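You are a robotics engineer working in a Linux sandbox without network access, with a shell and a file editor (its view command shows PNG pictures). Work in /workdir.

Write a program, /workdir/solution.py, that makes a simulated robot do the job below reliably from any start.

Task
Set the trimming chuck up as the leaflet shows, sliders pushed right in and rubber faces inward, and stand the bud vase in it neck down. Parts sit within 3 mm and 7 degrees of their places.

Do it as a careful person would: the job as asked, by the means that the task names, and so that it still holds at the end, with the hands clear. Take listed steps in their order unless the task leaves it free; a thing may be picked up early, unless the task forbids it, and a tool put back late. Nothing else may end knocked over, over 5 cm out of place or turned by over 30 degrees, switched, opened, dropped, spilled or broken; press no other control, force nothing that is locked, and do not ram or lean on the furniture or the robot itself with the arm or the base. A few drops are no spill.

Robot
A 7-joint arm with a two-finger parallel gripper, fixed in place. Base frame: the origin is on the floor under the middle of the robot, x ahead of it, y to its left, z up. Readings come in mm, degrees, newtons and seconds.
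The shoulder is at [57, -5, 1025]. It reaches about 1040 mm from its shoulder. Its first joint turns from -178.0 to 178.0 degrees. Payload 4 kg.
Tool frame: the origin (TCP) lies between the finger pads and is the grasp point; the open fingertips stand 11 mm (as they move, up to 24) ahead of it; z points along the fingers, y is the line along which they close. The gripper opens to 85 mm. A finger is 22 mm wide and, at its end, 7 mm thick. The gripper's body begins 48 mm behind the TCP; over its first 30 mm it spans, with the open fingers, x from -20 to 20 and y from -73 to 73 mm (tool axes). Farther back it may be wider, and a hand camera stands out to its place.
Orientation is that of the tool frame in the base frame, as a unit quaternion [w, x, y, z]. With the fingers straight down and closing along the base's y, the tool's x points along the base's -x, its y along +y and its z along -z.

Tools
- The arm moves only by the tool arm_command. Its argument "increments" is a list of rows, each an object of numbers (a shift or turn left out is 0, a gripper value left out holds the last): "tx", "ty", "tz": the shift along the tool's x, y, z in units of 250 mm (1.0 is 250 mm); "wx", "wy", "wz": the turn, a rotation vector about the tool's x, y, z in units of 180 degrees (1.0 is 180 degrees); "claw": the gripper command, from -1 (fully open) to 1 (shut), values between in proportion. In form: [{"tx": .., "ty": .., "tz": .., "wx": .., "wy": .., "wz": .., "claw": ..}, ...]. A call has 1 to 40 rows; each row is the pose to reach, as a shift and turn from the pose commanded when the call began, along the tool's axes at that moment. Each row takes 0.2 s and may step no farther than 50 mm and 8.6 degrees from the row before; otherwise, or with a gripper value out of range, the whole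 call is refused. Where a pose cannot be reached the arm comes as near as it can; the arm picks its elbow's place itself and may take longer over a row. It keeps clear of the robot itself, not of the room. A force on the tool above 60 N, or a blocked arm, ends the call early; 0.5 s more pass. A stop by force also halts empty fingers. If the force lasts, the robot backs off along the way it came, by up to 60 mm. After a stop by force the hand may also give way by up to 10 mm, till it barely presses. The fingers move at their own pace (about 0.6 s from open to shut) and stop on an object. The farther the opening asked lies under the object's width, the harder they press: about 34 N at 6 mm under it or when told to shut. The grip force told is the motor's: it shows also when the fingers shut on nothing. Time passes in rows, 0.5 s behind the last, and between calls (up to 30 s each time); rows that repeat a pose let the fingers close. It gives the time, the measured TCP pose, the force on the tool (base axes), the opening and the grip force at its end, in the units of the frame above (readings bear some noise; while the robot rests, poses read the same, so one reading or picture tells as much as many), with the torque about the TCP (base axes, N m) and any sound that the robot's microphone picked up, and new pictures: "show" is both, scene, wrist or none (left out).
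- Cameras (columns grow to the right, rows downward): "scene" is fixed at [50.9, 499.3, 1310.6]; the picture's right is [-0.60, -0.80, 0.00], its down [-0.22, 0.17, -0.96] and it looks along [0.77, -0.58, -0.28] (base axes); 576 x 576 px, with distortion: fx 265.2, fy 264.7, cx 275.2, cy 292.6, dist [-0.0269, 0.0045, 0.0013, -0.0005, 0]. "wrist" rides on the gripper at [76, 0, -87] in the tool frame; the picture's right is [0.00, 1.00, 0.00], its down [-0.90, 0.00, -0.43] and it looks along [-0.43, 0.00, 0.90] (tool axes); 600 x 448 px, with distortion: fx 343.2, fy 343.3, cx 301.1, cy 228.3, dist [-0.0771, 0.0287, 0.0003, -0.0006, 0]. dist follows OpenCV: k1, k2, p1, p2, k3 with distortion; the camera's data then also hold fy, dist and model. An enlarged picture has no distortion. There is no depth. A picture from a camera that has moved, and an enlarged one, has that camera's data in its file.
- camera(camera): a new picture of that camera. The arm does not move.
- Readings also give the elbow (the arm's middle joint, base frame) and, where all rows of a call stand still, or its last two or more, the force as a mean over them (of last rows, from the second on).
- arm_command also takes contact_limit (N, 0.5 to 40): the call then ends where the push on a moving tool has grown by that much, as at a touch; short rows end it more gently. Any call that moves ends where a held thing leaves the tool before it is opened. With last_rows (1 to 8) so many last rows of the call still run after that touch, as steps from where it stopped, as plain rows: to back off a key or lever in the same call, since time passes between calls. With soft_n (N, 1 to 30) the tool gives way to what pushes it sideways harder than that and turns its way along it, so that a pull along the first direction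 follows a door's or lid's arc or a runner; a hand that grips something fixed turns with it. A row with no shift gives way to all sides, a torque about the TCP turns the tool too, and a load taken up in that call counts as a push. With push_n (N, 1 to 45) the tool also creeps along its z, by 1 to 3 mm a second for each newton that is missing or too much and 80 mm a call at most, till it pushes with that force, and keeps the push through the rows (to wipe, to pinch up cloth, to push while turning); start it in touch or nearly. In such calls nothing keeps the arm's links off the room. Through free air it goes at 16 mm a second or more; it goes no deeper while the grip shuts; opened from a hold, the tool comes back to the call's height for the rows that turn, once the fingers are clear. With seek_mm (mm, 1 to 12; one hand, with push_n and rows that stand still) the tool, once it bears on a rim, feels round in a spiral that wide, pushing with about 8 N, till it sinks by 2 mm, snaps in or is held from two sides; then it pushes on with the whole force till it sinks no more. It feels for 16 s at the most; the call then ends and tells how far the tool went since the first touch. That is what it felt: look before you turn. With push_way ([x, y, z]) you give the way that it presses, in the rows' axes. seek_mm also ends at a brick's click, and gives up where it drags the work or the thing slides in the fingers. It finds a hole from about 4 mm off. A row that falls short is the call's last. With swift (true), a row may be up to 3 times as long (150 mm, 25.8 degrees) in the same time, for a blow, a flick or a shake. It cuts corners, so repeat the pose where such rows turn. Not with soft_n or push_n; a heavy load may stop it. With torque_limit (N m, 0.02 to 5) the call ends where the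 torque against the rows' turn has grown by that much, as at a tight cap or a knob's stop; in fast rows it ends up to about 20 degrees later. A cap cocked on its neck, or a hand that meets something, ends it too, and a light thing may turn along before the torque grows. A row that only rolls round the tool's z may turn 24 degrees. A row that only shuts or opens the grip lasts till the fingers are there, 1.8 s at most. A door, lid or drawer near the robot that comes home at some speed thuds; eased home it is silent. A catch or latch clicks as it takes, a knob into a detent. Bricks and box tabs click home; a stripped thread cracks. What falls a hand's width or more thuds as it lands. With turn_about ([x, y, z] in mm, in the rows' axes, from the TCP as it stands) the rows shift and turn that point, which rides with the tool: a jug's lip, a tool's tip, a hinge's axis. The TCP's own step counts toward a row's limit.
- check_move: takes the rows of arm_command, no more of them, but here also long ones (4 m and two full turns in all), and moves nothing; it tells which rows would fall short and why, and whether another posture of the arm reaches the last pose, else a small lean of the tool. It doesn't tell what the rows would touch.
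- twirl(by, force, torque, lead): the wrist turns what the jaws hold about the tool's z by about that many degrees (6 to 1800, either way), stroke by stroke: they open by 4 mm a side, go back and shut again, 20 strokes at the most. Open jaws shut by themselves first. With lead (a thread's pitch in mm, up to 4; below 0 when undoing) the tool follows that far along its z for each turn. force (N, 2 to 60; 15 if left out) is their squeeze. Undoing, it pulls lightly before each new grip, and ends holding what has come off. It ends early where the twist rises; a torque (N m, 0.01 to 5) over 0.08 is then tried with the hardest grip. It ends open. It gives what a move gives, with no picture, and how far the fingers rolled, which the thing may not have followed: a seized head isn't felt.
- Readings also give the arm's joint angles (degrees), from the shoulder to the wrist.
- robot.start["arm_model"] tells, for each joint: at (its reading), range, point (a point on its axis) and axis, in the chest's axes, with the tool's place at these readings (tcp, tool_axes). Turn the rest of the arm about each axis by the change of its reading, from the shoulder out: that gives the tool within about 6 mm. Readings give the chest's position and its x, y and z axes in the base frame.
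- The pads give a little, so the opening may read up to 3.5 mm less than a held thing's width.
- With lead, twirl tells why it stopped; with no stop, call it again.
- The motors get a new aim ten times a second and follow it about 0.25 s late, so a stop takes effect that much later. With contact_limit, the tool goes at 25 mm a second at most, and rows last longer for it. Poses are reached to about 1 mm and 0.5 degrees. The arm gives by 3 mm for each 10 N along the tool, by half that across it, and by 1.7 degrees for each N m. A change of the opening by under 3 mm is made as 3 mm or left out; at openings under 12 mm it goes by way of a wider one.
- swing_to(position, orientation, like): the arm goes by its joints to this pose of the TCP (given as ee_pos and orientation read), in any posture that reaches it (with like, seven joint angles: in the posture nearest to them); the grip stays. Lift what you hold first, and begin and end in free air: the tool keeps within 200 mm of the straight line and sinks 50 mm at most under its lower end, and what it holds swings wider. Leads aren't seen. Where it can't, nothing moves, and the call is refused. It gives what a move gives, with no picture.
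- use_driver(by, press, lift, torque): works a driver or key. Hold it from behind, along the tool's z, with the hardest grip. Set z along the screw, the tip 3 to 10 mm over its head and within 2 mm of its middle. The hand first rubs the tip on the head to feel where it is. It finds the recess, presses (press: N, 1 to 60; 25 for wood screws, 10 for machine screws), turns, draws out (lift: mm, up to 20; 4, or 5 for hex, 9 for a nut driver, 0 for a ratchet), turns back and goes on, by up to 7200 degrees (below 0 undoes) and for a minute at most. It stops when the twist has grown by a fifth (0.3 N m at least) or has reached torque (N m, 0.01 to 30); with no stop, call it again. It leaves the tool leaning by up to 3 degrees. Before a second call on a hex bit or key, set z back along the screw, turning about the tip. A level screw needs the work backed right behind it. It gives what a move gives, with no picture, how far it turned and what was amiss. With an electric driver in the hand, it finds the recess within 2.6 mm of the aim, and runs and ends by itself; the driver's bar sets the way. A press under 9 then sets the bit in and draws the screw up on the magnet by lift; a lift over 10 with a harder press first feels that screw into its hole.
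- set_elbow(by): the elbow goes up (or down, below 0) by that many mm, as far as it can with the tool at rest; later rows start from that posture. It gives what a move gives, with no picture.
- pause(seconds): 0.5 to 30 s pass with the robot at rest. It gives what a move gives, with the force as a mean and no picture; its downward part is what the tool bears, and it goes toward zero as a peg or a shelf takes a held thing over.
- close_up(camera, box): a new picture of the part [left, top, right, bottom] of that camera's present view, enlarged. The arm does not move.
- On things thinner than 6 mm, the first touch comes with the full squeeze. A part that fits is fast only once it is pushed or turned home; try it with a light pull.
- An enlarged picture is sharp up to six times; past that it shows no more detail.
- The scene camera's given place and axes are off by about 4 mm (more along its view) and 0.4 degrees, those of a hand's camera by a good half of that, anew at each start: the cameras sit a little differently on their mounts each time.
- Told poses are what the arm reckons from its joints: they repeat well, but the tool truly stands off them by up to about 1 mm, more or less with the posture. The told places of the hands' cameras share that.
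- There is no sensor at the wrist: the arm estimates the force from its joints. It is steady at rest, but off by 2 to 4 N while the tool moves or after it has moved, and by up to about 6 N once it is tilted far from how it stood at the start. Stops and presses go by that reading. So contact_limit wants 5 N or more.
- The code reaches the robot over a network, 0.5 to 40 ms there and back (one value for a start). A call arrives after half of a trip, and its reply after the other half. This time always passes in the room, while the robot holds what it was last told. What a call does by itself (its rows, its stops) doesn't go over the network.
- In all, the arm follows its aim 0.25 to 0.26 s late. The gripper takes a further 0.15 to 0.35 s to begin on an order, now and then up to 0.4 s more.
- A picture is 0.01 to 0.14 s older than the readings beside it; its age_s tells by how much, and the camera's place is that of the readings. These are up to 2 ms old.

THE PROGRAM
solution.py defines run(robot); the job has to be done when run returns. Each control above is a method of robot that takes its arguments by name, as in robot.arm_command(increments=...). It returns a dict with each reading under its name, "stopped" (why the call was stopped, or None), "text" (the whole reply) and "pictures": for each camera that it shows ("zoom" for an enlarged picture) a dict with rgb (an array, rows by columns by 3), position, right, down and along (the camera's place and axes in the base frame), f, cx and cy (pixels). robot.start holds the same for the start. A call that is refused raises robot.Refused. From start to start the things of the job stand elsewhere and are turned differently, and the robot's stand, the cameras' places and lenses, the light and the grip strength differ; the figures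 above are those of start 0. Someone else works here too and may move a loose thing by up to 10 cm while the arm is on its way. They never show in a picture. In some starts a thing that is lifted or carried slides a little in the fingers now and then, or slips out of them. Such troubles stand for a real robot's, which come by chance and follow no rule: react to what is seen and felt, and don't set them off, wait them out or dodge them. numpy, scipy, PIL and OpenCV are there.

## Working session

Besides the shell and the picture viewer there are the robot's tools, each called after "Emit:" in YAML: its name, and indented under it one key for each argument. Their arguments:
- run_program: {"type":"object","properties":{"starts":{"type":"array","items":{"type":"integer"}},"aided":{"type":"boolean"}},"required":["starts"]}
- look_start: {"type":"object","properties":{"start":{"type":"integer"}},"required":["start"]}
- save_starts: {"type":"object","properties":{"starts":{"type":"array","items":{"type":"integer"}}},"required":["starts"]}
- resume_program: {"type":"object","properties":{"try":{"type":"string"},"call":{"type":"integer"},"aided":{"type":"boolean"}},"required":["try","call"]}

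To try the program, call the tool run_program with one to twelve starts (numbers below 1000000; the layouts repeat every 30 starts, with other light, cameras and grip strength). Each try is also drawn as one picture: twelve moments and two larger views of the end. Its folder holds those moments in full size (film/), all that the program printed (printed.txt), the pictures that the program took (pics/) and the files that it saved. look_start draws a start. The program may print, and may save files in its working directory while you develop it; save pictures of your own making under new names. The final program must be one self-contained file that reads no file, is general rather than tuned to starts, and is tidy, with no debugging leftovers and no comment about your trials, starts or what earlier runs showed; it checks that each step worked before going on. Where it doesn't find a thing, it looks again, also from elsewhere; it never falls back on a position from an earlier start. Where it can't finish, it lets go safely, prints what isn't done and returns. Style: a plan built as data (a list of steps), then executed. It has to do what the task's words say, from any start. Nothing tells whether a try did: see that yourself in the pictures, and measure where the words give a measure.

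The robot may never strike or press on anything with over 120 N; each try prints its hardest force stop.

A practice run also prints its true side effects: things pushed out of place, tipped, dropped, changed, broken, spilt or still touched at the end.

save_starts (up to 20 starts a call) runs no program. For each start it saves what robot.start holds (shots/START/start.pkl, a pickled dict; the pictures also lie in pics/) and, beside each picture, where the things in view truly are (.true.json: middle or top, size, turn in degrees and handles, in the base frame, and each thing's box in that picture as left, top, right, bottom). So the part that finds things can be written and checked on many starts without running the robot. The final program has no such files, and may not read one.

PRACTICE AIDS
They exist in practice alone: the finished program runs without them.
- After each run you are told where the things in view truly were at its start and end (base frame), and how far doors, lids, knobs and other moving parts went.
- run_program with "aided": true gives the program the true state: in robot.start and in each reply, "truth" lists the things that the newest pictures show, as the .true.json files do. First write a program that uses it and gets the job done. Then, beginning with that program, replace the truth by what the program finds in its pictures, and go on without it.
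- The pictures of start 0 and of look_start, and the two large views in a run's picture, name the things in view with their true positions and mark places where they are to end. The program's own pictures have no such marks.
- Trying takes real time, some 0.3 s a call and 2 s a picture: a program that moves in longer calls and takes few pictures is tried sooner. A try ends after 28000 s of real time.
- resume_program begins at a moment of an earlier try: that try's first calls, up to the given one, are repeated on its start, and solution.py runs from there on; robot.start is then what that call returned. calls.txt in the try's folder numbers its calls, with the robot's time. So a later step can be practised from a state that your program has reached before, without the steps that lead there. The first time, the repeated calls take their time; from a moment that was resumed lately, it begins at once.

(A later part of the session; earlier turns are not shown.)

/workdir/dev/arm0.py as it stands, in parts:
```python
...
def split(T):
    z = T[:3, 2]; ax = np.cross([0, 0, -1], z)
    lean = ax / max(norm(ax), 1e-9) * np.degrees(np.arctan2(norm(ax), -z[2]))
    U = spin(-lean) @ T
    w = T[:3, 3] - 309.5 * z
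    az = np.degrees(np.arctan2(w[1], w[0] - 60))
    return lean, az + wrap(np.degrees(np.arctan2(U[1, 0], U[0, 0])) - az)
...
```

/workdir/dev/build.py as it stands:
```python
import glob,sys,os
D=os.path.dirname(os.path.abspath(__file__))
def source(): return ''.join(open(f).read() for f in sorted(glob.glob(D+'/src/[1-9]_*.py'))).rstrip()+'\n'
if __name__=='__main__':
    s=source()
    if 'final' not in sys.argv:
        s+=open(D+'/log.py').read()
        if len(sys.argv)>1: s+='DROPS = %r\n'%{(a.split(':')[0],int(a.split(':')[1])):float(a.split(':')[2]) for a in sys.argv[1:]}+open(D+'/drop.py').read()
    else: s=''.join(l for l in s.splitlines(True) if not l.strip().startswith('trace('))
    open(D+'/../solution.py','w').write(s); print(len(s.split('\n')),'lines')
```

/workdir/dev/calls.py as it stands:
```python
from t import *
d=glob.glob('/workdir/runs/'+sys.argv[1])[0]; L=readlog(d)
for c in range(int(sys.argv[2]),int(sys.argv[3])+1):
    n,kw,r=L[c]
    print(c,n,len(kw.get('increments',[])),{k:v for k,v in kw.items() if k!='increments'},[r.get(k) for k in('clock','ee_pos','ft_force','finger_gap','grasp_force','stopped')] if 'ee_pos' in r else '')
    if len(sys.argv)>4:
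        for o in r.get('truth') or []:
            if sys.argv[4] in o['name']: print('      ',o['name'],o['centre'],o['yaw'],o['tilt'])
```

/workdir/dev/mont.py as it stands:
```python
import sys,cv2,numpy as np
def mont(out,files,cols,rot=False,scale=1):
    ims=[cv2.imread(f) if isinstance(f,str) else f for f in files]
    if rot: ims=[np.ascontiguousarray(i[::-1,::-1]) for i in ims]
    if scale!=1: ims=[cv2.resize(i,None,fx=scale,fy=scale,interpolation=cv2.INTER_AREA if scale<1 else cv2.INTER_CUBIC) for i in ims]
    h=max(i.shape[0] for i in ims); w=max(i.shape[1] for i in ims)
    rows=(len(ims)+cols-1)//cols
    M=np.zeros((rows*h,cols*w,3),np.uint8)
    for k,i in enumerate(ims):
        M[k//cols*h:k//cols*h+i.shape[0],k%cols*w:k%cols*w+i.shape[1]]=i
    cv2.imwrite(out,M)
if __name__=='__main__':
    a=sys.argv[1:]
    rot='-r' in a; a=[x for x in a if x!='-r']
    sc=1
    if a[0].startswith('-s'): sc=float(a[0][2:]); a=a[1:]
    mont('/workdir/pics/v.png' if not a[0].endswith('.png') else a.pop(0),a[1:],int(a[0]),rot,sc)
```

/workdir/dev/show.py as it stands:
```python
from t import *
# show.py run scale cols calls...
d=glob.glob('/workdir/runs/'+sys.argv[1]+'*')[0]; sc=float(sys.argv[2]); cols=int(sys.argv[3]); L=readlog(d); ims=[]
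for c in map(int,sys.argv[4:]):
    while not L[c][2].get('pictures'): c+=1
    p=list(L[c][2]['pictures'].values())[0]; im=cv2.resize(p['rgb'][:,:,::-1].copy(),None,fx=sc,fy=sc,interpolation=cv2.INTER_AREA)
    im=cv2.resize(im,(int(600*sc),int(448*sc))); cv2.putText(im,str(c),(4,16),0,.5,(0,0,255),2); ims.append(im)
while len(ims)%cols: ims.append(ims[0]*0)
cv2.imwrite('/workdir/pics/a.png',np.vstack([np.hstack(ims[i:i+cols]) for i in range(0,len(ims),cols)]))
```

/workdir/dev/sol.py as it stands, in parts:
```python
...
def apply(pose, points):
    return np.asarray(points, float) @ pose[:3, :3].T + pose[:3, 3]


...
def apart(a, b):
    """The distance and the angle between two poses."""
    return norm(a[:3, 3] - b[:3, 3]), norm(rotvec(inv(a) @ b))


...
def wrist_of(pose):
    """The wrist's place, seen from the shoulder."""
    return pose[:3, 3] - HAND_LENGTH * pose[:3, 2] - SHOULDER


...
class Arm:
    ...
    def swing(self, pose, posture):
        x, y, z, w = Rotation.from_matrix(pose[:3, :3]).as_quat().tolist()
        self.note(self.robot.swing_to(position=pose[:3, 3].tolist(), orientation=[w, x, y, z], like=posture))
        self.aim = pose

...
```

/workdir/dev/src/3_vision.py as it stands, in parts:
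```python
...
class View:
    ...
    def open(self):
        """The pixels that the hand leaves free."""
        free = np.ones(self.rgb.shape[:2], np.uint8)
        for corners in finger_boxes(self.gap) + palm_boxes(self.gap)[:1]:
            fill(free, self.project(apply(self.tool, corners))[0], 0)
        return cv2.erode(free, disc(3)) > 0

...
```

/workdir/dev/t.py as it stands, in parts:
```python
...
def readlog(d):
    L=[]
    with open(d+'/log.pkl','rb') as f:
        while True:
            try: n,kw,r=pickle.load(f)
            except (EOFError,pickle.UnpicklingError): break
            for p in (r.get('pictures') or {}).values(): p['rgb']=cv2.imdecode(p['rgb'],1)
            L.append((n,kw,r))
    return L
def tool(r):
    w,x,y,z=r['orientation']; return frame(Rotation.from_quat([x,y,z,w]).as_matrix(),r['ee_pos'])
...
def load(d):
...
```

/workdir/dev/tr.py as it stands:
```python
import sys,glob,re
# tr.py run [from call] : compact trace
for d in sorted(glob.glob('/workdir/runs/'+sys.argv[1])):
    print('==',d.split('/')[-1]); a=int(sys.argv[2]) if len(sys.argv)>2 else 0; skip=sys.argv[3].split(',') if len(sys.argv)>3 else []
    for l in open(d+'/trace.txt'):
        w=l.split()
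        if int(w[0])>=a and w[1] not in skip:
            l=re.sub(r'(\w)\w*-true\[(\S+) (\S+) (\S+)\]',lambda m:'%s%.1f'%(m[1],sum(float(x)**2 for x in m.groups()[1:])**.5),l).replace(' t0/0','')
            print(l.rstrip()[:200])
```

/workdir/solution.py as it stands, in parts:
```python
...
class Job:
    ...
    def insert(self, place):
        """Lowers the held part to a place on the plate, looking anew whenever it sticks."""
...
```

View /workdir/runs/021_start19/film.png

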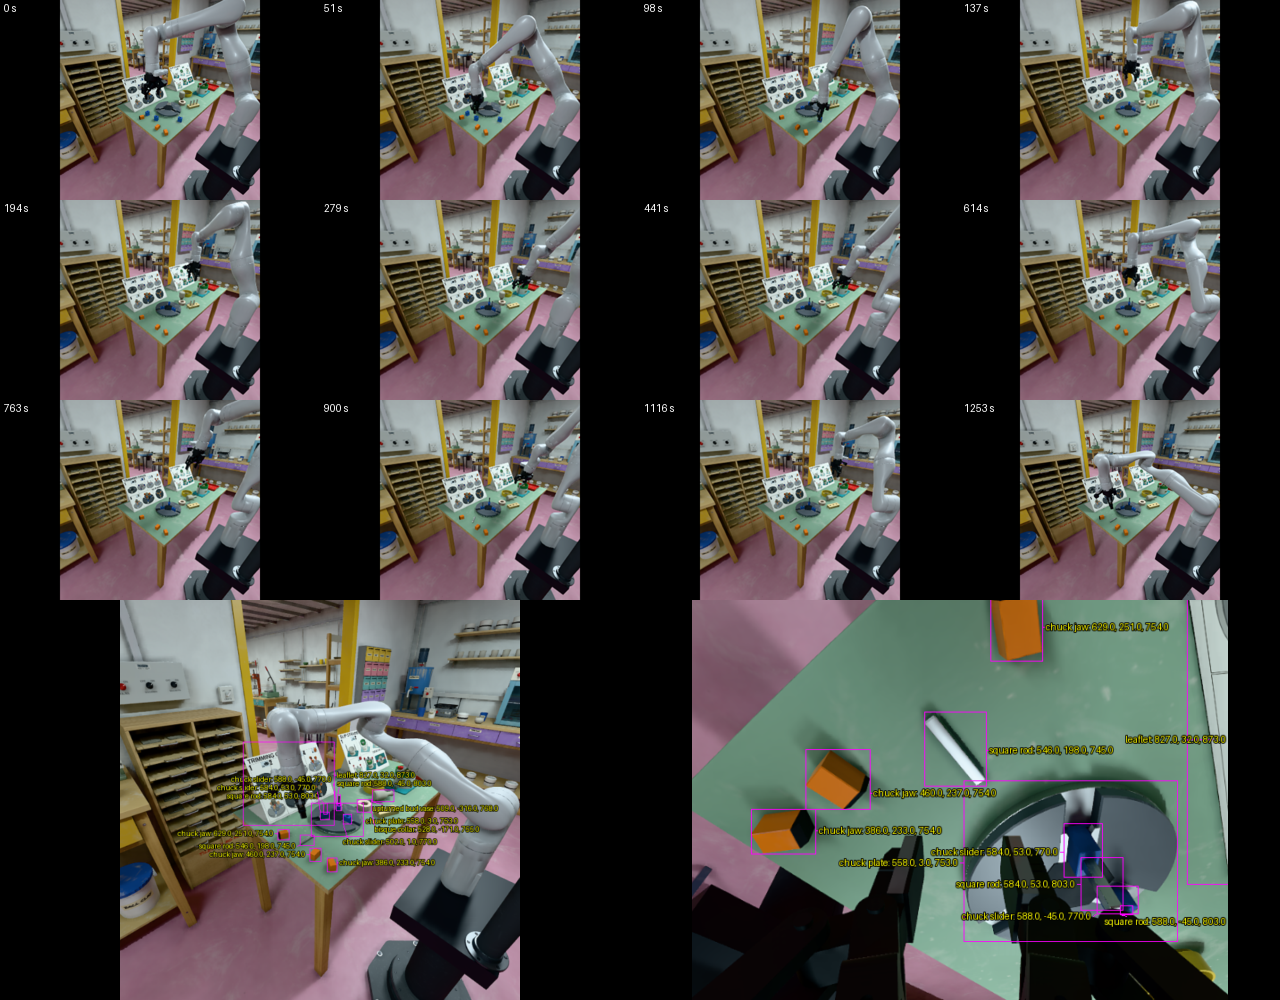

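```bash
cd /workdir/dev; python3 calls.py 021_start19 229 238 vase | cut -c1-200; python3 show.py 021_start19 0.62 4 200 202 204 232 353 420 465 516; python3 - <<'E'
from t import *
L=readlog('/workdir/runs/021_start19')
for c in list(range(229,237))+list(range(466,476))+list(range(519,524))+list(range(570,578)):
    n,kw,r=L[c]
    if 'joint angles' in r: 
        P=tool(r); print(c,n,len(kw.get('increments',[])),np.round(r['ee_pos']),np.round(P[:3,2],2),np.round(P[:3,0],2),np.round(r['joint angles']),r['text'][:150].split('\n')[0] if 'reach' in r['text'] else '')
E
```

```text
229 set_elbow 0 {'by': 200} [351.5, [602.7, -27.9, 1003.9], [-0.4, 0.5, 0.4], 84.8, 0.2, None]
       upturned bud vase [565.0, -212.0, 793.0] -118.0 0
230 arm_command 1 {} [355.4, [602.7, -28.0, 1003.8], [-0.5, 0.5, 0.4], 25.6, 0.1, None]
       upturned bud vase [565.0, -212.0, 793.0] -118.0 0
231 arm_command 11 {} [358.1, [475.5, -241.1, 828.7], [-1.0, 1.1, 1.4], 25.6, 0.0, None]
       upturned bud vase [509.0, -316.0, 768.0] -28.0 90
232 close_up 0 {'camera': 'wrist', 'box': [199, 143, 420, 309]} 
       upturned bud vase [509.0, -316.0, 768.0] -28.0 90
233 arm_command 2 {} [359.1, [475.3, -239.8, 818.0], [-0.4, -0.2, 0.9], 25.6, 0.1, None]
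       upturned bud vase [509.0, -316.0, 768.0] -28.0 90
234 arm_command 2 {'contact_limit': 7} [361.4, [475.5, -239.9, 773.1], [0.0, -1.0, 0.2], 25.6, 0.1, None]
       upturned bud vase [509.0, -316.0, 768.0] -28.0 90
235 arm_command 1 {} [362.7, [474.4, -240.3, 776.7], [-4.0, 0.0, 7.7], 0.0, 15.6, None]
       upturned bud vase [509.0, -316.0, 768.0] -28.0 90
236 arm_command 2 {} [363.5, [475.6, -240.4, 828.1], [-0.4, -0.1, 0.0], 0.0, 20.0, 'stopped in row 2: the held thing left the tool; the commanded pose is now the measured one']
       upturned bud vase [509.0, -316.0, 768.0] -28.0 90
237 arm_command 2 {} [364.4, [475.7, -240.7, 883.4], [0.3, 0.7, -0.8], 0.0, 19.8, None]
       upturned bud vase [509.0, -316.0, 768.0] -28.0 90
238 arm_command 1 {} [365.9, [476.0, -240.6, 883.7], [0.1, 0.7, -0.5], 85.1, 0.0, None]
       upturned bud vase [509.0, -316.0, 768.0] -28.0 90
229 set_elbow 0 [ 603.  -28. 1004.] [ 0. -0. -1.] [-0.05 -1.   -0.  ] [ 158.  -36.  149.   68.   18.   80. -100.] clock: 351.5
230 arm_command 1 [ 603.  -28. 1004.] [ 0. -0. -1.] [-0.05 -1.   -0.  ] [ 158.  -36.  149.   68.   18.   80. -100.] 
231 arm_command 11 [ 476. -241.  829.] [ 0.18  0.26 -0.95] [-0.02 -0.96 -0.26] [110. -46. 139.  99.  14.  45. -64.] 
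233 arm_command 2 [ 475. -240.  818.] [ 0.18  0.26 -0.95] [-0.01 -0.96 -0.26] [111. -47. 140.  99.  14.  44. -64.] 
234 arm_command 2 [ 476. -240.  773.] [ 0.18  0.26 -0.95] [-0.01 -0.96 -0.26] [112. -52. 142. 100.  17.  38. -64.] 
235 arm_command 1 [ 474. -240.  777.] [ 0.18  0.26 -0.95] [-0.01 -0.96 -0.26] [112. -51. 142. 100.  17.  39. -64.] 
236 arm_command 2 [ 476. -240.  828.] [ 0.18  0.26 -0.95] [-0.01 -0.96 -0.26] [111. -46. 139.  99.  14.  45. -64.] 
466 arm_command 2 [ 475. -232.  816.] [ 0.2   0.02 -0.98] [-0.   -1.   -0.02] [122. -38. 149. 110.  23.  29. -76.] 
467 arm_command 2 [ 476. -233.  771.] [ 0.2   0.02 -0.98] [-0.   -1.   -0.02] [125. -43. 154. 111.  27.  22. -78.] 
468 arm_command 1 [ 476. -233.  771.] [ 0.2   0.02 -0.98] [ 0.   -1.   -0.02] [125. -43. 154. 111.  27.  22. -78.] 
470 arm_command 2 [ 476. -232.  826.] [ 0.2   0.02 -0.98] [ 0.   -1.   -0.02] [122. -37. 149. 109.  22.  31. -74.] 
471 arm_command 21 [494. -42. 922.] [ 0.08 -0.91 -0.41] [-0.03 -0.42  0.91] [ 175.  -61.  125.  102.   79.  118. -170.] clock: 848.1
472 arm_command 2 [494. -42. 977.] [ 0.08 -0.91 -0.42] [-0.03 -0.42  0.91] [ 175.  -54.  125.  101.   76.  117. -163.] 
473 arm_command 14 [557. 178. 806.] [ 0.  0. -1.] [ 0.5  -0.87 -0.  ] [ 162.  -71.  101.   89.   71.   79. -128.] 
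474 arm_command 2 [557. 178. 772.] [-0. -0. -1.] [ 0.5  -0.87  0.  ] [ 162.  -74.  104.   90.   73.   76. -128.] 
475 arm_command 1 [557. 178. 772.] [-0. -0. -1.] [ 0.5  -0.87  0.  ] [ 162.  -74.  104.   90.   73.   76. -128.] 
519 arm_command 1 [532. 217. 771.] [ 0.12 -0.24 -0.96] [-0.48  0.84 -0.27] [175. -81.  96.  92.  89.  97.  34.] 
521 arm_command 2 [532. 218. 826.] [ 0.12 -0.24 -0.96] [-0.48  0.84 -0.27] [175. -74.  96.  90.  82.  97.  36.] 
522 arm_command 40 [532. 218. 874.] [ 0.12 -0.24 -0.96] [-0.48  0.84 -0.27] [175. -69.  94.  88.  78. 100.  39.] clock: 948.9
523 arm_command 2 [533. 217. 929.] [ 0.13 -0.24 -0.96] [-0.47  0.84 -0.27] [175. -63.  94.  84.  73. 102.  43.] 
570 arm_command 1 [ 633. -198.  771.] [ 0.12  0.24 -0.96] [0.49 0.83 0.27] [125. -72. 116.  72.  50.  64.  56.] 
572 arm_command 2 [ 633. -198.  826.] [ 0.12  0.24 -0.96] [0.49 0.83 0.26] [124. -68. 113.  70.  47.  70.  56.] 
573 arm_command 25 [524. -13. 922.] [ 0.05 -0.86 -0.51] [ 0.09  0.52 -0.85] [175. -62. 121.  93.  80. 117.  13.] clock: 1052.1
574 arm_command 2 [524. -14. 977.] [ 0.05 -0.85 -0.52] [ 0.09  0.52 -0.85] [175. -55. 121.  92.  77. 118.  20.] 
575 arm_command 12 [546. 171. 806.] [ 0.    0.26 -0.97] [0.   0.97 0.26] [150. -75.  96.  97.  69.  68.  27.] 
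576 arm_command 2 [546. 170. 771.] [ 0.    0.26 -0.97] [-0.    0.97  0.26] [150. -77.  99.  98.  72.  65.  26.] 
577 arm_command 1 [546. 170. 771.] [ 0.    0.26 -0.97] [-0.    0.97  0.26] [150. -77.  99.  98.  72.  65.  26.] 
```

View /workdir/pics/a.png

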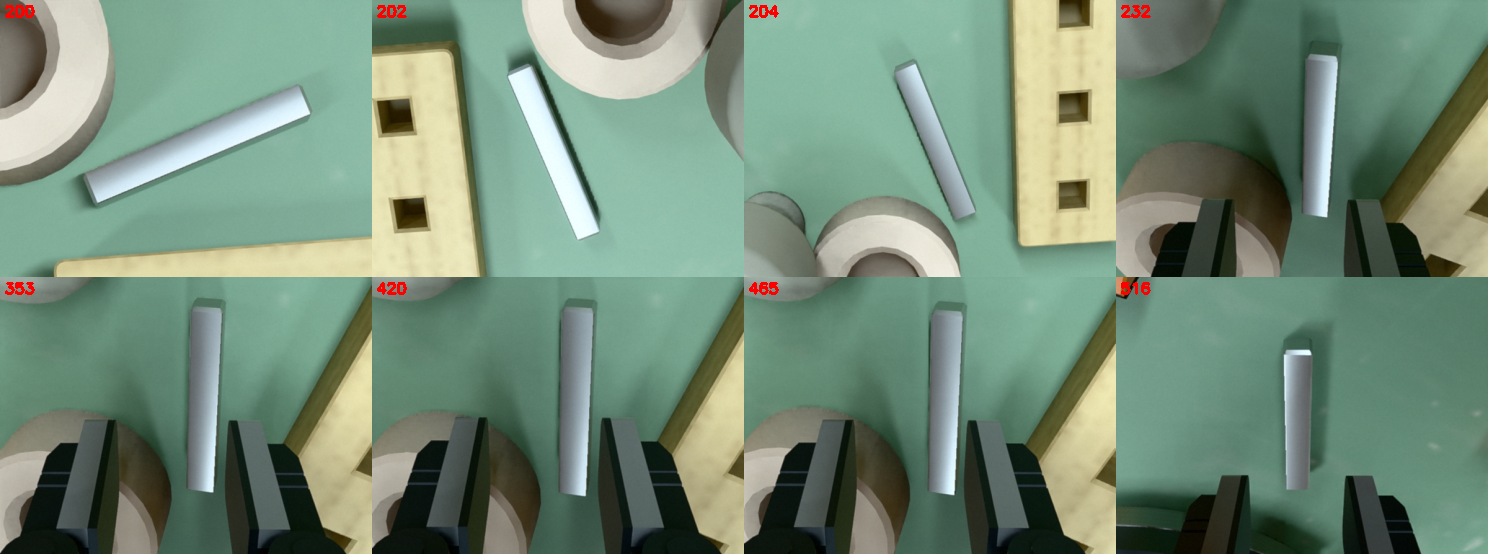

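```bash
cd /workdir/dev; python3 tr.py 021_start19 174 inspect,plate,ref,hold,lowered,confirm,rods,closer | head -16;  python3 - <<'E'
from t import *
L=readlog('/workdir/runs/021_start19')
for c in range(170,232):
    n,kw,r=L[c]
    if 'joint angles' in r: 
        P=tool(r); print(c,n,len(kw.get('increments',[])),np.round(r['ee_pos']),np.round(P[:3,2],2),'wrist',np.round(wrist_of(P)),np.round(r['joint angles']))
P=tool(L[230][2])
for row in L[231][1]['increments']:
    print(np.round(apply(P,np.array([row['tx'],row['ty'],row['tz']])*250)),end=' ')
E
```

```text
== 021_start19
174 TROUBLE practice drop of a rod
198 fallen rod [545.0 -5.0 770.1] 0.09 r19.6 0.13 r36.3 t90/0 0.26 r45.3 t68/0
198 fallen rod [420.0 -225.0 762.1] 0.37 r62.9 t0/90 0.44 r56.1 t84/90
198 fallen rod [430.0 -192.5 762.1] 0.37 r62.6 t0/90 0.39 r55.7 t78/90
198 fallen rod [607.5 -12.5 770.1] 0.23 r25.7 0.20 r42.9 t90/0 0.34 r40.8 t59/0
198 fallen rod [485.0 -215.0 746.1] 0.45 r30.2 t0/90 0.84 r0.5 t90/90 0.60 r4.4 t75/90
198 fallen rod [455.0 -130.0 746.1] 0.24 r89.5 t0/90 0.09 r66.3 t90/90 0.20 r84.8 t12/90
198 fallen rod [900.0 267.5 866.1] 0.52 r451.2 t46/0
198 fallen rod [487.5 -140.0 842.1] 0.26 r132.5 t4/90
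228 survey 740.06 p1.1 b0.4 r0.3 s0.7 s1.1 s1.1 j0.9 j0.9 j1.2 v1.4 r1.8 t89/90 r54.4 t72/90
228 STEP stand a rod in slider 2
229 choose [482.8 -212.6 743.4] cost 2.16 4.14 width 10 lean 75.00 [452.5 -355.0 775.1]
232 look 0.83 r2.6 t89/90
235 gripped 0.00 [-1.0 -0.1 3.7]
235 TROUBLE the fingers missed the rod
171 arm_command 2 [ 438. -172.  870.] [-0. -0. -1.] wrist [ 378. -171.  155.] [-22.  27.   3. 108.  -2.  46. -86.]
172 arm_command 10 [537. -22. 882.] [-0.  0. -1.] wrist [477. -22. 167.] [-11.  33. -13.  94.   9.  54. -61.]
173 arm_command 1 [537. -22. 883.] [ 0.  0. -1.] wrist [477. -23. 167.] [-11.  33. -13.  94.   9.  54. -61.]
174 arm_command 1 [537. -22. 883.] [ 0.  0. -1.] wrist [477. -23. 167.] [-11.  33. -13.  94.   9.  54. -61.]
175 arm_command 2 [536. -22. 938.] [ 0.  0. -1.] wrist [476. -23. 222.] [-12.  29. -13.  90.   7.  62. -60.]
176 arm_command 1 [536. -22. 938.] [ 0.  0. -1.] wrist [476. -23. 222.] [-12.  29. -13.  90.   7.  62. -60.]
177 arm_command 10 [ 456. -114. 1120.] [ 0.33 -0.08 -0.94] wrist [293. -88. 386.] [-32.  -0. -15.  97.  -1.  64.   4.]
179 arm_command 4 [ 523. -131. 1121.] [ 0.56 -0.14 -0.82] wrist [290. -87. 349.] [-32.   0. -15. 103.  -3.  42.   4.]
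181 arm_command 8 [ 528.  113. 1120.] [ 0.56  0.12 -0.82] wrist [294.  75. 348.] [-15.   0. -29. 103.   2.  42.  -3.]
183 arm_command 4 [ 459.   97. 1120.] [ 0.34  0.08 -0.94] wrist [294.  73. 385.] [-15.  -1. -28.  97.  -0.  63.  -1.]
185 arm_command 7 [ 370.  289. 1119.] [ 0.27  0.21 -0.94] wrist [224. 224. 385.] [  3.   2. -43.  95.   5.  64.  -9.]
187 arm_command 3 [ 426.  332. 1121.] [ 0.45  0.35 -0.82] wrist [225. 224. 349.] [  4.   4. -43. 101.  11.  42. -14.]
189 arm_command 11 [ 462.    3. 1010.] [ 0.42  0.   -0.91] wrist [271.   2. 265.] [-18.   0. -18. 119.   0.  35.   0.]
191 arm_command 17 [ 558.    8. 1030.] [-0. -0. -1.] wrist [499.   8. 315.] [-18.  30. -32.  73.  16.  81.  77.]
193 arm_command 15 [ 602.    5. 1027.] [-0.17 -0.   -0.98] wrist [595.   5. 307.] [-3. 42. -8. 49.  5. 99. -3.]
195 arm_command 15 [ 558.    1. 1031.] [ 0.  0. -1.] wrist [497.   1. 316.] [  7.  27.  12.  75.  -6.  79. -85.]
197 arm_command 12 [ 359. -168. 1000.] [ 0.3  -0.17 -0.94] wrist [ 207. -116.  266.] [-11.  -6.  17. 125.   3.  41.  -3.]
199 arm_command 3 [ 398. -171.  961.] [ 0.38 -0.19 -0.91] wrist [ 222. -113.  217.] [-10.   1.  18. 130.  -2.  25.   2.]
201 arm_command 17 [ 486. -210.  982.] [ 0. -0. -1.] wrist [ 425. -210.  267.] [-24.  25.   4.  86.  -2.  69.  91.]
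203 arm_command 26 [ 483. -216.  982.] [ 0. -0. -1.] wrist [ 422. -216.  267.] [  1.  29.  44.  87. -21.  72. -71.]
205 arm_command 25 [ 765.  226. 1035.] [ 0.61  0.2  -0.77] wrist [517. 166. 248.] [ 22.  35.   9.  73. -10.  33.   7.]
207 arm_command 15 [ 793.  239. 1057.] [ 0.48  0.15 -0.86] wrist [585. 192. 300.] [ 14.  46. -11.  43.  10.  61.  86.]
209 arm_command 26 [ 797.  232. 1057.] [ 0.48  0.15 -0.86] wrist [589. 185. 300.] [ 24.  46.  20.  43. -18.  62. -82.]
211 arm_command 18 [ 362. -175.  995.] [ 0.3  -0.17 -0.94] wrist [ 210. -122.  261.] [  2.  -5.  30. 125.   5.  40.  -5.]
213 arm_command 16 [ 431. -211. 1008.] [ 0. -0. -1.] wrist [ 371. -209.  292.] [-9. 19. 28. 93. -9. 71. 99.]
215 arm_command 26 [ 428. -216. 1009.] [-0. -0. -1.] wrist [ 368. -215.  293.] [ 16.  30.  73.  93. -29.  78. -59.]
217 arm_command 17 [ 366. -158.  995.] [ 0.31 -0.15 -0.94] wrist [ 211. -110.  261.] [ 38. -12.  57. 126.  19.  42. -20.]
219 arm_command 16 [ 436. -190. 1008.] [-0.  0. -1.] wrist [ 376. -191.  292.] [103. -36. 101.  94.  36.  80.  56.]
221 arm_command 26 [ 432. -196. 1008.] [ 0.  0. -1.] wrist [ 371. -196.  293.] [125. -19. 148.  94.  11.  70. -97.]
223 arm_command 21 [489. -19. 974.] [ 0.5  -0.02 -0.87] wrist [274. -13. 217.] [117.  -7. 119. 127.  16.  20. -12.]
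225 arm_command 17 [ 603.  -21. 1003.] [-0.  0. -1.] wrist [544. -21. 288.] [146. -48. 112.  69.  43.  89.  62.]
227 arm_command 26 [ 603.  -28. 1004.] [ 0. -0. -1.] wrist [542. -28. 288.] [ 156.  -38.  143.   68.   22.   81. -103.]
229 set_elbow 0 [ 603.  -28. 1004.] [ 0. -0. -1.] wrist [542. -28. 288.] [ 158.  -36.  149.   68.   18.   80. -100.]
230 arm_command 1 [ 603.  -28. 1004.] [ 0. -0. -1.] wrist [542. -28. 288.] [ 158.  -36.  149.   68.   18.   80. -100.]
231 arm_command 11 [ 476. -241.  829.] [ 0.18  0.26 -0.95] wrist [ 359. -320.   98.] [110. -46. 139.  99.  14.  45. -64.]
[587. -55. 986.] [571. -81. 969.] [ 555. -108.  951.] [ 539. -135.  934.] [ 523. -161.  916.] [ 507. -188.  899.] [ 491. -215.  881.] [ 475. -241.  864.] [ 475. -241.  864.] [ 475. -241.  828.] [ 475. -241.  828.] 
```

```bash
cd /workdir/dev; cat > mv.py <<'E'
from t import *
# things that moved while the hand held nothing
for d in sorted(sum((glob.glob('/workdir/runs/'+a+'*') for a in sys.argv[1:]),[])):
    R=[]
    with open(d+'/log.pkl','rb') as f:
        while True:
            try: n,kw,r=pickle.load(f); r.pop('pictures',None); R.append((n,kw,r))
            except EOFError: break
    last=R[0][2]
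    for c in range(1,len(R)):
        a,b=R[c-1][2].get('truth') or [],R[c][2].get('truth') or []; r=R[c][2]
        if 'ee_pos' not in r: continue
        p,q=last,r; last=r
        if len(a)!=len(b) or p['grasp_force']>5 or q['grasp_force']>5: continue
        for o,u in zip(a,b):
            m=norm(np.subtract(o['centre'],u['centre']))
            if o['name']==u['name'] and m>8: print(d.split('/')[-1],c,o['name'],o['centre'],u['centre'],'%.0f'%m,'tilt',o['tilt'],u['tilt'],'hand',np.round(q['ee_pos']),'t %.0f-%.0f'%(p['clock'],q['clock']))
E
python3 mv.py 016 017 018 019 020 021 | cut -c1-190
```

```text
017_start8 29 chuck slider [482.0, 321.0, 758.0] [461.0, 268.0, 758.0] 57 tilt 0 0 hand [482. 321. 828.] t 50-51
018_start29 134 chuck jaw [374.0, 493.0, 754.0] [370.0, 432.0, 754.0] 61 tilt 0 0 hand [376. 495. 816.] t 167-168
018_start29 135 chuck jaw [370.0, 432.0, 754.0] [369.0, 400.0, 754.0] 32 tilt 0 0 hand [376. 494. 771.] t 168-171
020_start0 269 red thumb nut [660.0, -535.0, 876.0] [660.0, -365.0, 876.0] 170 tilt 0 0 hand [ 474. -105.  983.] t 396-400
020_start0 450 red thumb nut [660.0, -535.0, 876.0] [660.0, -365.0, 876.0] 170 tilt 0 0 hand [ 474. -105.  984.] t 658-662
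020_start19 177 chuck slider [370.0, 113.0, 758.0] [360.0, 135.0, 758.0] 24 tilt 0 0 hand [393.  56. 837.] t 266-268
020_start25 313 red thumb nut [510.0, -535.0, 876.0] [510.0, -365.0, 876.0] 170 tilt 0 0 hand [ 405.  -72. 1000.] t 445-449
020_start25 321 red thumb nut [510.0, -535.0, 876.0] [510.0, -365.0, 876.0] 170 tilt 0 0 hand [ 455. -114. 1120.] t 468-472
020_start25 382 red thumb nut [510.0, -535.0, 876.0] [510.0, -365.0, 876.0] 170 tilt 0 0 hand [405. -72. 999.] t 563-567
020_start25 423 red thumb nut [510.0, -535.0, 876.0] [510.0, -365.0, 876.0] 170 tilt 0 0 hand [ 405.  -71. 1000.] t 624-627
021_start16 30 chuck slider [634.0, 439.0, 758.0] [640.0, 448.0, 758.0] 11 tilt 0 0 hand [591. 393. 842.] t 51-52
```

```bash
cd /workdir; sed -n 227,234p runs/021_start19/calls.txt | cut -c1-150; python3 - <<'E'
import sys; sys.path.insert(0,'/workdir/dev')
from t import *
L=readlog('/workdir/runs/021_start19')
rows=L[231][1]['increments']
open('/workdir/solution.py','w').write('''import numpy as np
from scipy.spatial.transform import Rotation as R
ROWS=%r
def T(r):
    M=np.eye(4); M[:3,3]=np.array([r['tx'],r['ty'],r['tz']])*250; M[:3,:3]=R.from_rotvec(np.pi*np.array([r['wx'],r['wy'],r['wz']])).as_matrix(); return M
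def run(robot):
    P=np.eye(4)
    for k,row in enumerate(ROWS):
        S=np.linalg.inv(P)@T(row); P=T(row)
        r=robot.arm_command(increments=[dict(zip(('tx','ty','tz','wx','wy','wz'),np.r_[S[:3,3]/250,R.from_matrix(S[:3,:3]).as_rotvec()/np.pi].tolist()))],show='both')
        print(k,r['ee_pos'],r['ft_force'],[(o['centre'],o['tilt']) for o in r['truth'] if 'vase' in o['name']])
'''%rows)
E
```

```text
227 349.9 s arm_command
228 349.9 s close_up
229 351.5 s set_elbow
230 355.4 s arm_command
231 358.1 s arm_command
232 358.1 s close_up
233 359.1 s arm_command
234 361.4 s arm_command
```

Emit:
resume_program:
  try: "021_start19"
  call: 230
  aided: true

```text
start 19: the program ran to its end; ended at 364 s after 11 calls; force stops 0; side effects: none; picture: runs/022_start19/film.png
truly, at the start (base frame, mm): chuck plate middle [558.0, 3.0, 753.0], turned -88.0 degrees; chuck slider middle [394.0, 55.0, 758.0], turned -162.0 degrees; square rod middle [440.0, -172.0, 781.0], turned -112.0 degrees; chuck jaw middle [386.0, 233.0, 754.0], turned 150.0 degrees; chuck slider middle [634.0, 185.0, 758.0], turned -90.0 degrees; square rod middle [426.0, -206.0, 781.0], turned -112.0 degrees; chuck jaw middle [460.0, 237.0, 754.0], turned 99.0 degrees; chuck slider middle [535.0, 177.0, 758.0], turned 16.0 degrees; square rod middle [412.0, -239.0, 781.0], turned -112.0 degrees; chuck jaw middle [629.0, 251.0, 754.0], turned -112.0 degrees; upturned bud vase middle [565.0, -212.0, 793.0], turned -118.0 degrees
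truly, at the end (base frame, mm): chuck plate middle [558.0, 3.0, 753.0], turned -88.0 degrees; chuck slider middle [502.0, 1.0, 770.0], turned -178.0 degrees; square rod middle [537.0, -22.0, 802.0], turned -56.0 degrees; chuck jaw middle [386.0, 233.0, 754.0], turned 150.0 degrees; chuck slider middle [584.0, 53.0, 770.0], turned -118.0 degrees; square rod middle [588.0, -45.0, 803.0], turned -58.0 degrees; chuck jaw middle [460.0, 237.0, 754.0], turned 99.0 degrees; chuck slider middle [588.0, -45.0, 770.0], turned -58.0 degrees; square rod middle [482.0, -213.0, 745.0], turned -4.0 degrees; chuck jaw middle [629.0, 251.0, 754.0], turned -112.0 degrees; upturned bud vase middle [509.0, -316.0, 768.0], turned -28.0 degrees; rod block middle [425.0, -205.0, 752.0], turned -112.0 degrees; bisque collar middle [528.0, -171.0, 755.0], turned -90.0 degrees; torn screen middle [600.0, -370.0, 760.0], turned -90.0 degrees; new screen middle [510.0, -550.0, 827.0], turned -90.0 degrees; brush bridge middle [510.0, -550.0, 853.0], turned -90.0 degrees
0 [586.4, -54.4, 986.9] [0.7, 0.3, 0.2] [([565.0, -212.0, 793.0], 0)]
1 [570.7, -81.5, 969.5] [0.0, 0.5, 0.8] [([565.0, -212.0, 793.0], 0)]
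2 [554.8, -108.3, 951.4] [0.0, 1.7, 1.3] [([565.0, -212.0, 793.0], 0)]
3 [538.8, -134.4, 933.9] [-0.1, -0.4, 1.0] [([565.0, -212.0, 793.0], 0)]
4 [522.5, -161.5, 916.6] [-0.5, 1.4, 1.0] [([565.0, -212.0, 793.0], 0)]
5 [507.9, -187.4, 900.1] [-0.3, 0.8, 0.6] [([537.0, -264.0, 796.0], 136)]
6 [490.9, -214.1, 881.7] [0.2, -1.0, 0.1] [([509.0, -316.0, 768.0], 90)]
7 [475.3, -242.1, 864.3] [-0.7, 0.5, -0.5] [([509.0, -316.0, 768.0], 90)]
8 [475.6, -241.7, 864.4] [-0.7, 0.4, -0.6] [([509.0, -316.0, 768.0], 90)]
9 [475.7, -241.1, 828.5] [-0.5, 0.4, 0.3] [([509.0, -316.0, 768.0], 90)]
10 [475.5, -241.4, 828.9] [-0.5, 0.4, 0.4] [([509.0, -316.0, 768.0], 90)]
```

```bash
cd /workdir; ls runs/022_start19/pics | head -30; python3 - <<'E'
import cv2,glob,numpy as np
S=sorted(glob.glob('/workdir/runs/022_start19/pics/*scene.png')); W=sorted(glob.glob('/workdir/runs/022_start19/pics/*wrist.png'))
S=S[-11:]; W=W[-11:]
top=np.hstack([cv2.resize(cv2.imread(S[k])[170:330,300:460],(375,375),interpolation=cv2.INTER_CUBIC) for k in (3,4,5,6)])
bot=np.hstack([cv2.resize(cv2.imread(W[k]),(375,280)) for k in (3,4,5,6)])
cv2.imwrite('/workdir/pics/a.png',np.vstack([top,bot]))
E
```

```text
268_scene.json
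268_scene.png
268_wrist.json
268_wrist.png
269_scene.json
269_scene.png
269_wrist.json
269_wrist.png
270_scene.json
270_scene.png
270_wrist.json
270_wrist.png
271_scene.json
271_scene.png
271_wrist.json
271_wrist.png
272_scene.json
272_scene.png
272_wrist.json
272_wrist.png
273_scene.json
273_scene.png
273_wrist.json
273_wrist.png
274_scene.json
274_scene.png
274_wrist.json
274_wrist.png
275_scene.json
275_scene.png
```

View /workdir/pics/a.png

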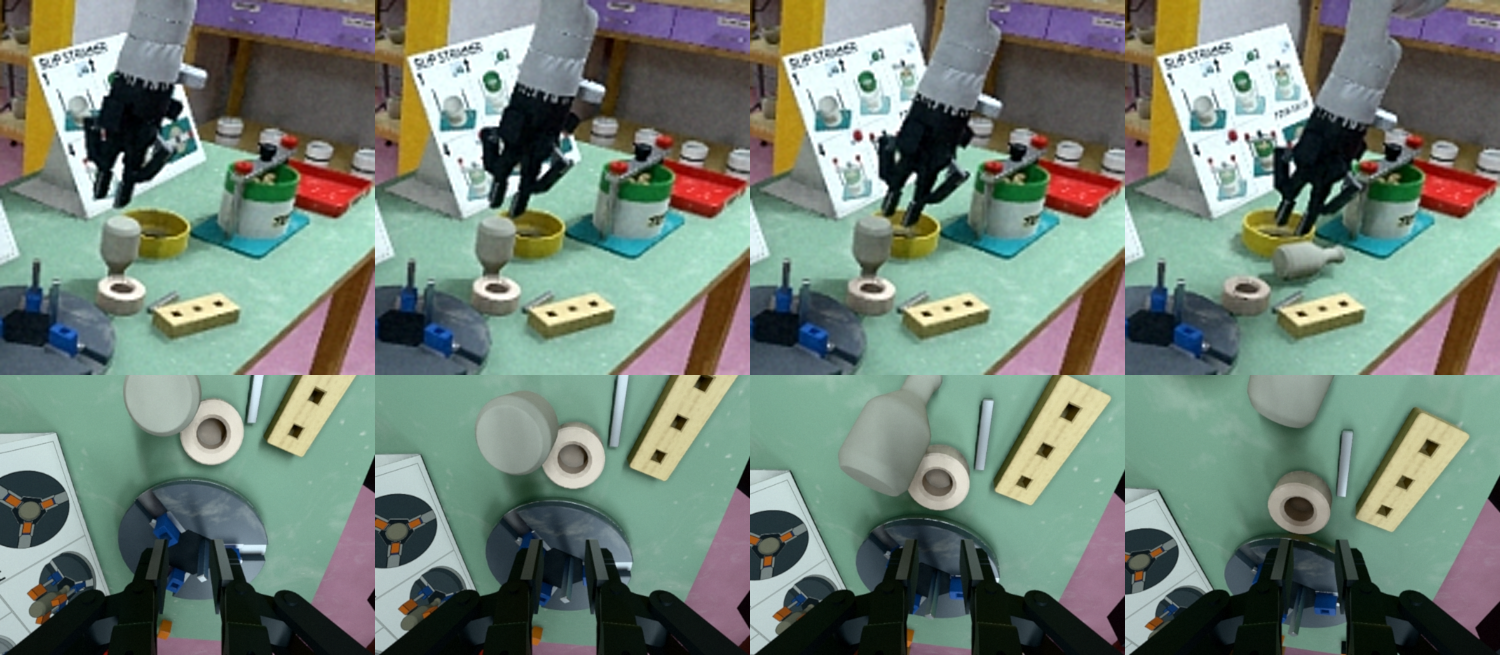

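```bash
cd /workdir/dev; cat > j1.py <<'E'
from t import *
for d in sorted(sum((glob.glob('/workdir/runs/'+a+'*') for a in sys.argv[1:]),[])):
    R=[]
    with open(d+'/log.pkl','rb') as f:
        while True:
            try: n,kw,r=pickle.load(f); r.pop('pictures',None); R.append((n,kw,r))
            except EOFError: break
    J=np.array([r['joint angles'] for n,kw,r in R if 'joint angles' in r]); print(d.split('/')[-1],J.min(0).round(),J.max(0).round())
    last=R[0][2]; k=0
    for c,(n,kw,r) in enumerate(R):
        if n in('set_elbow','swing_to') and c>3 and k<int(os.environ.get('N',0)): k+=1; print('  ',c,n,np.round(last['joint angles']),np.round(r['joint angles']),np.round(np.subtract(r['ee_pos'],last['ee_pos']),1),'%.1f'%apart(tool(r),tool(last))[1])
        if 'joint angles' in r: last=r
E
N=4 python3 j1.py 021; python3 j1.py 019
```

```text
021_start0 [ -74.   -1.  -78.   35.  -29.   15. -136.] [ 38.  68.  37. 126.  52.  99.  82.]
   45 set_elbow [ -4.  60. -31.  51.  17.  63.  44.] [  2.  58. -11.  52.  -3.  62.  53.] [ 0.1  0.3 -0.5] 0.0
   84 set_elbow [ 32.  60.  36.  57.  -4.  60. -72.] [ 26.  58.  20.  57.  12.  60. -82.] [0.5 0.3 0. ] 0.2
   222 set_elbow [  -8.   43.  -32.   51.   21.   91. -101.] [ -6.  42. -26.  51.  17.  90. -99.] [0.1 0.4 0. ] 0.0
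   244 set_elbow [ -6.  54. -38.  59.  31.  76. -27.] [  5.  49. -11.  60.   9.  72. -15.] [0.4 0.3 0.4] 0.0
021_start16 [ -38.   -2.  -62.   24.  -39.   16. -126.] [ 50.  78.  44. 130.  46. 102. 148.]
   26 set_elbow [-22.  -2. -29. 130.  -4.  22.   4.] [-22.  -2. -29. 130.  -4.  22.   4.] [0.2 0.  0.1] 0.0
   55 set_elbow [-38.  -2. -43. 129.  -6.  22.   7.] [-38.  -2. -43. 129.  -6.  22.   7.] [0.2 0.1 0. ] 0.0
   75 set_elbow [  2.  66. -47.  44.  35.  68.  30.] [ 10.  61. -15.  45.   3.  64.  42.] [ 0.1 -0.5  0.3] 0.1
   114 set_elbow [ 46.  71.  44.  47.   4.  69. -91.] [  40.   67.   21.   46.   27.   71. -101.] [-0.3  0.2 -0.5] 0.2
021_start19 [ -32.  -81.  -43.   43.  -38.   20. -170.] [176.  56. 169. 131.  89. 118. 142.]
   26 set_elbow [  2.  -7.  28. 125.   6.  41.  -6.] [  2.  -7.  28. 125.   6.  41.  -7.] [0. 0. 0.] 0.0
   118 set_elbow [  1.  24.  38.  94. -15.  68. -58.] [ -6.  22.  28.  94. -11.  67. -62.] [-0.2 -0.1 -0.3] 0.0
   147 set_elbow [ 14.  40.  76.  84. -38.  86. -55.] [-25.  24.   3.  82.  -1.  73. -88.] [-0.1 -0.2  1. ] 0.1
   229 set_elbow [ 156.  -38.  143.   68.   22.   81. -103.] [ 158.  -36.  149.   68.   18.   80. -100.] [ 0.  -0.1  0.1] 0.2
021_start22 [ -21.  -60.  -31.   31.  -71.   15. -126.] [176.  73. 147. 134.  73. 109. 140.]
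   145 set_elbow [ 30.  25.  46.  88. -19.  74. -72.] [ 26.  24.  40.  88. -16.  74. -75.] [ 0.2 -0.7 -0.2] 0.0
   273 set_elbow [ 59.  40. 105.  87. -39. 102. -44.] [ 49.  15.  59.  87. -13.  86. -75.] [-0.2  0.3 -0.1] 0.1
   321 set_elbow [ 44.  24.  71. 100. -24.  73. -63.] [ 18.  15.  31.  99.  -8.  69. -80.] [ 0.2 -0.2  0.2] 0.1
   325 set_elbow [ 18.  15.  31.  99.  -8.  69. -80.] [ 18.  15.  31.  99.  -8.  69. -80.] [-0.1  0.   0. ] 0.0
019_start16 [ -25.   -2.  -60.   25.  -22.   20. -129.] [ 44.  76.  20. 130.  43.  98. 148.]
019_start17 [-30.  -6. -67.  33. -14.  15. -82.] [ 51.  59.  31. 131.  26. 107. 146.]
019_start18 [-102.   -5.  -79.   30.  -18.   14. -121.] [ 52. 116.  21. 125.  36. 105. 128.]
019_start19 [-13.  -7. -37.  49. -28.  22. -80.] [ 23.  59.  36. 126.  38.  99. 142.]
019_start20 [ -23.  -47.  -55.   25.  -46.   32. -104.] [176.  73. 140. 126.  33. 110. 166.]
019_start21 [ -18.   -6.  -32.   30.  -19.   15. -140.] [ 69.  71.  28. 122.  25.  95.  82.]
019_start22 [ -17.   -2.  -40.   30.   -9.   15. -106.] [ 64.  70.  12. 129.  51.  97. 135.]
019_start23 [-42. -50. -35.  38. -32.  16. -87.] [126.  65.  78. 129.  49. 107. 144.]
019_start24 [ -33.   -1.  -45.   28.  -20.   15. -136.] [ 26.  73.  32. 128.  49.  99. 138.]
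019_start25 [-27.  -5. -62.  34. -21.  26. -81.] [ 57.  70.  28. 128.  25.  99. 146.]
019_start26 [ -25.   -1.  -40.   26.  -13.   16. -140.] [ 37.  75.  29. 128.  33.  99.  81.]
019_start27 [ -22.   -2.  -37.   22.  -35.   18. -140.] [ 48.  76.  92. 125.  34.  98.  94.]
```

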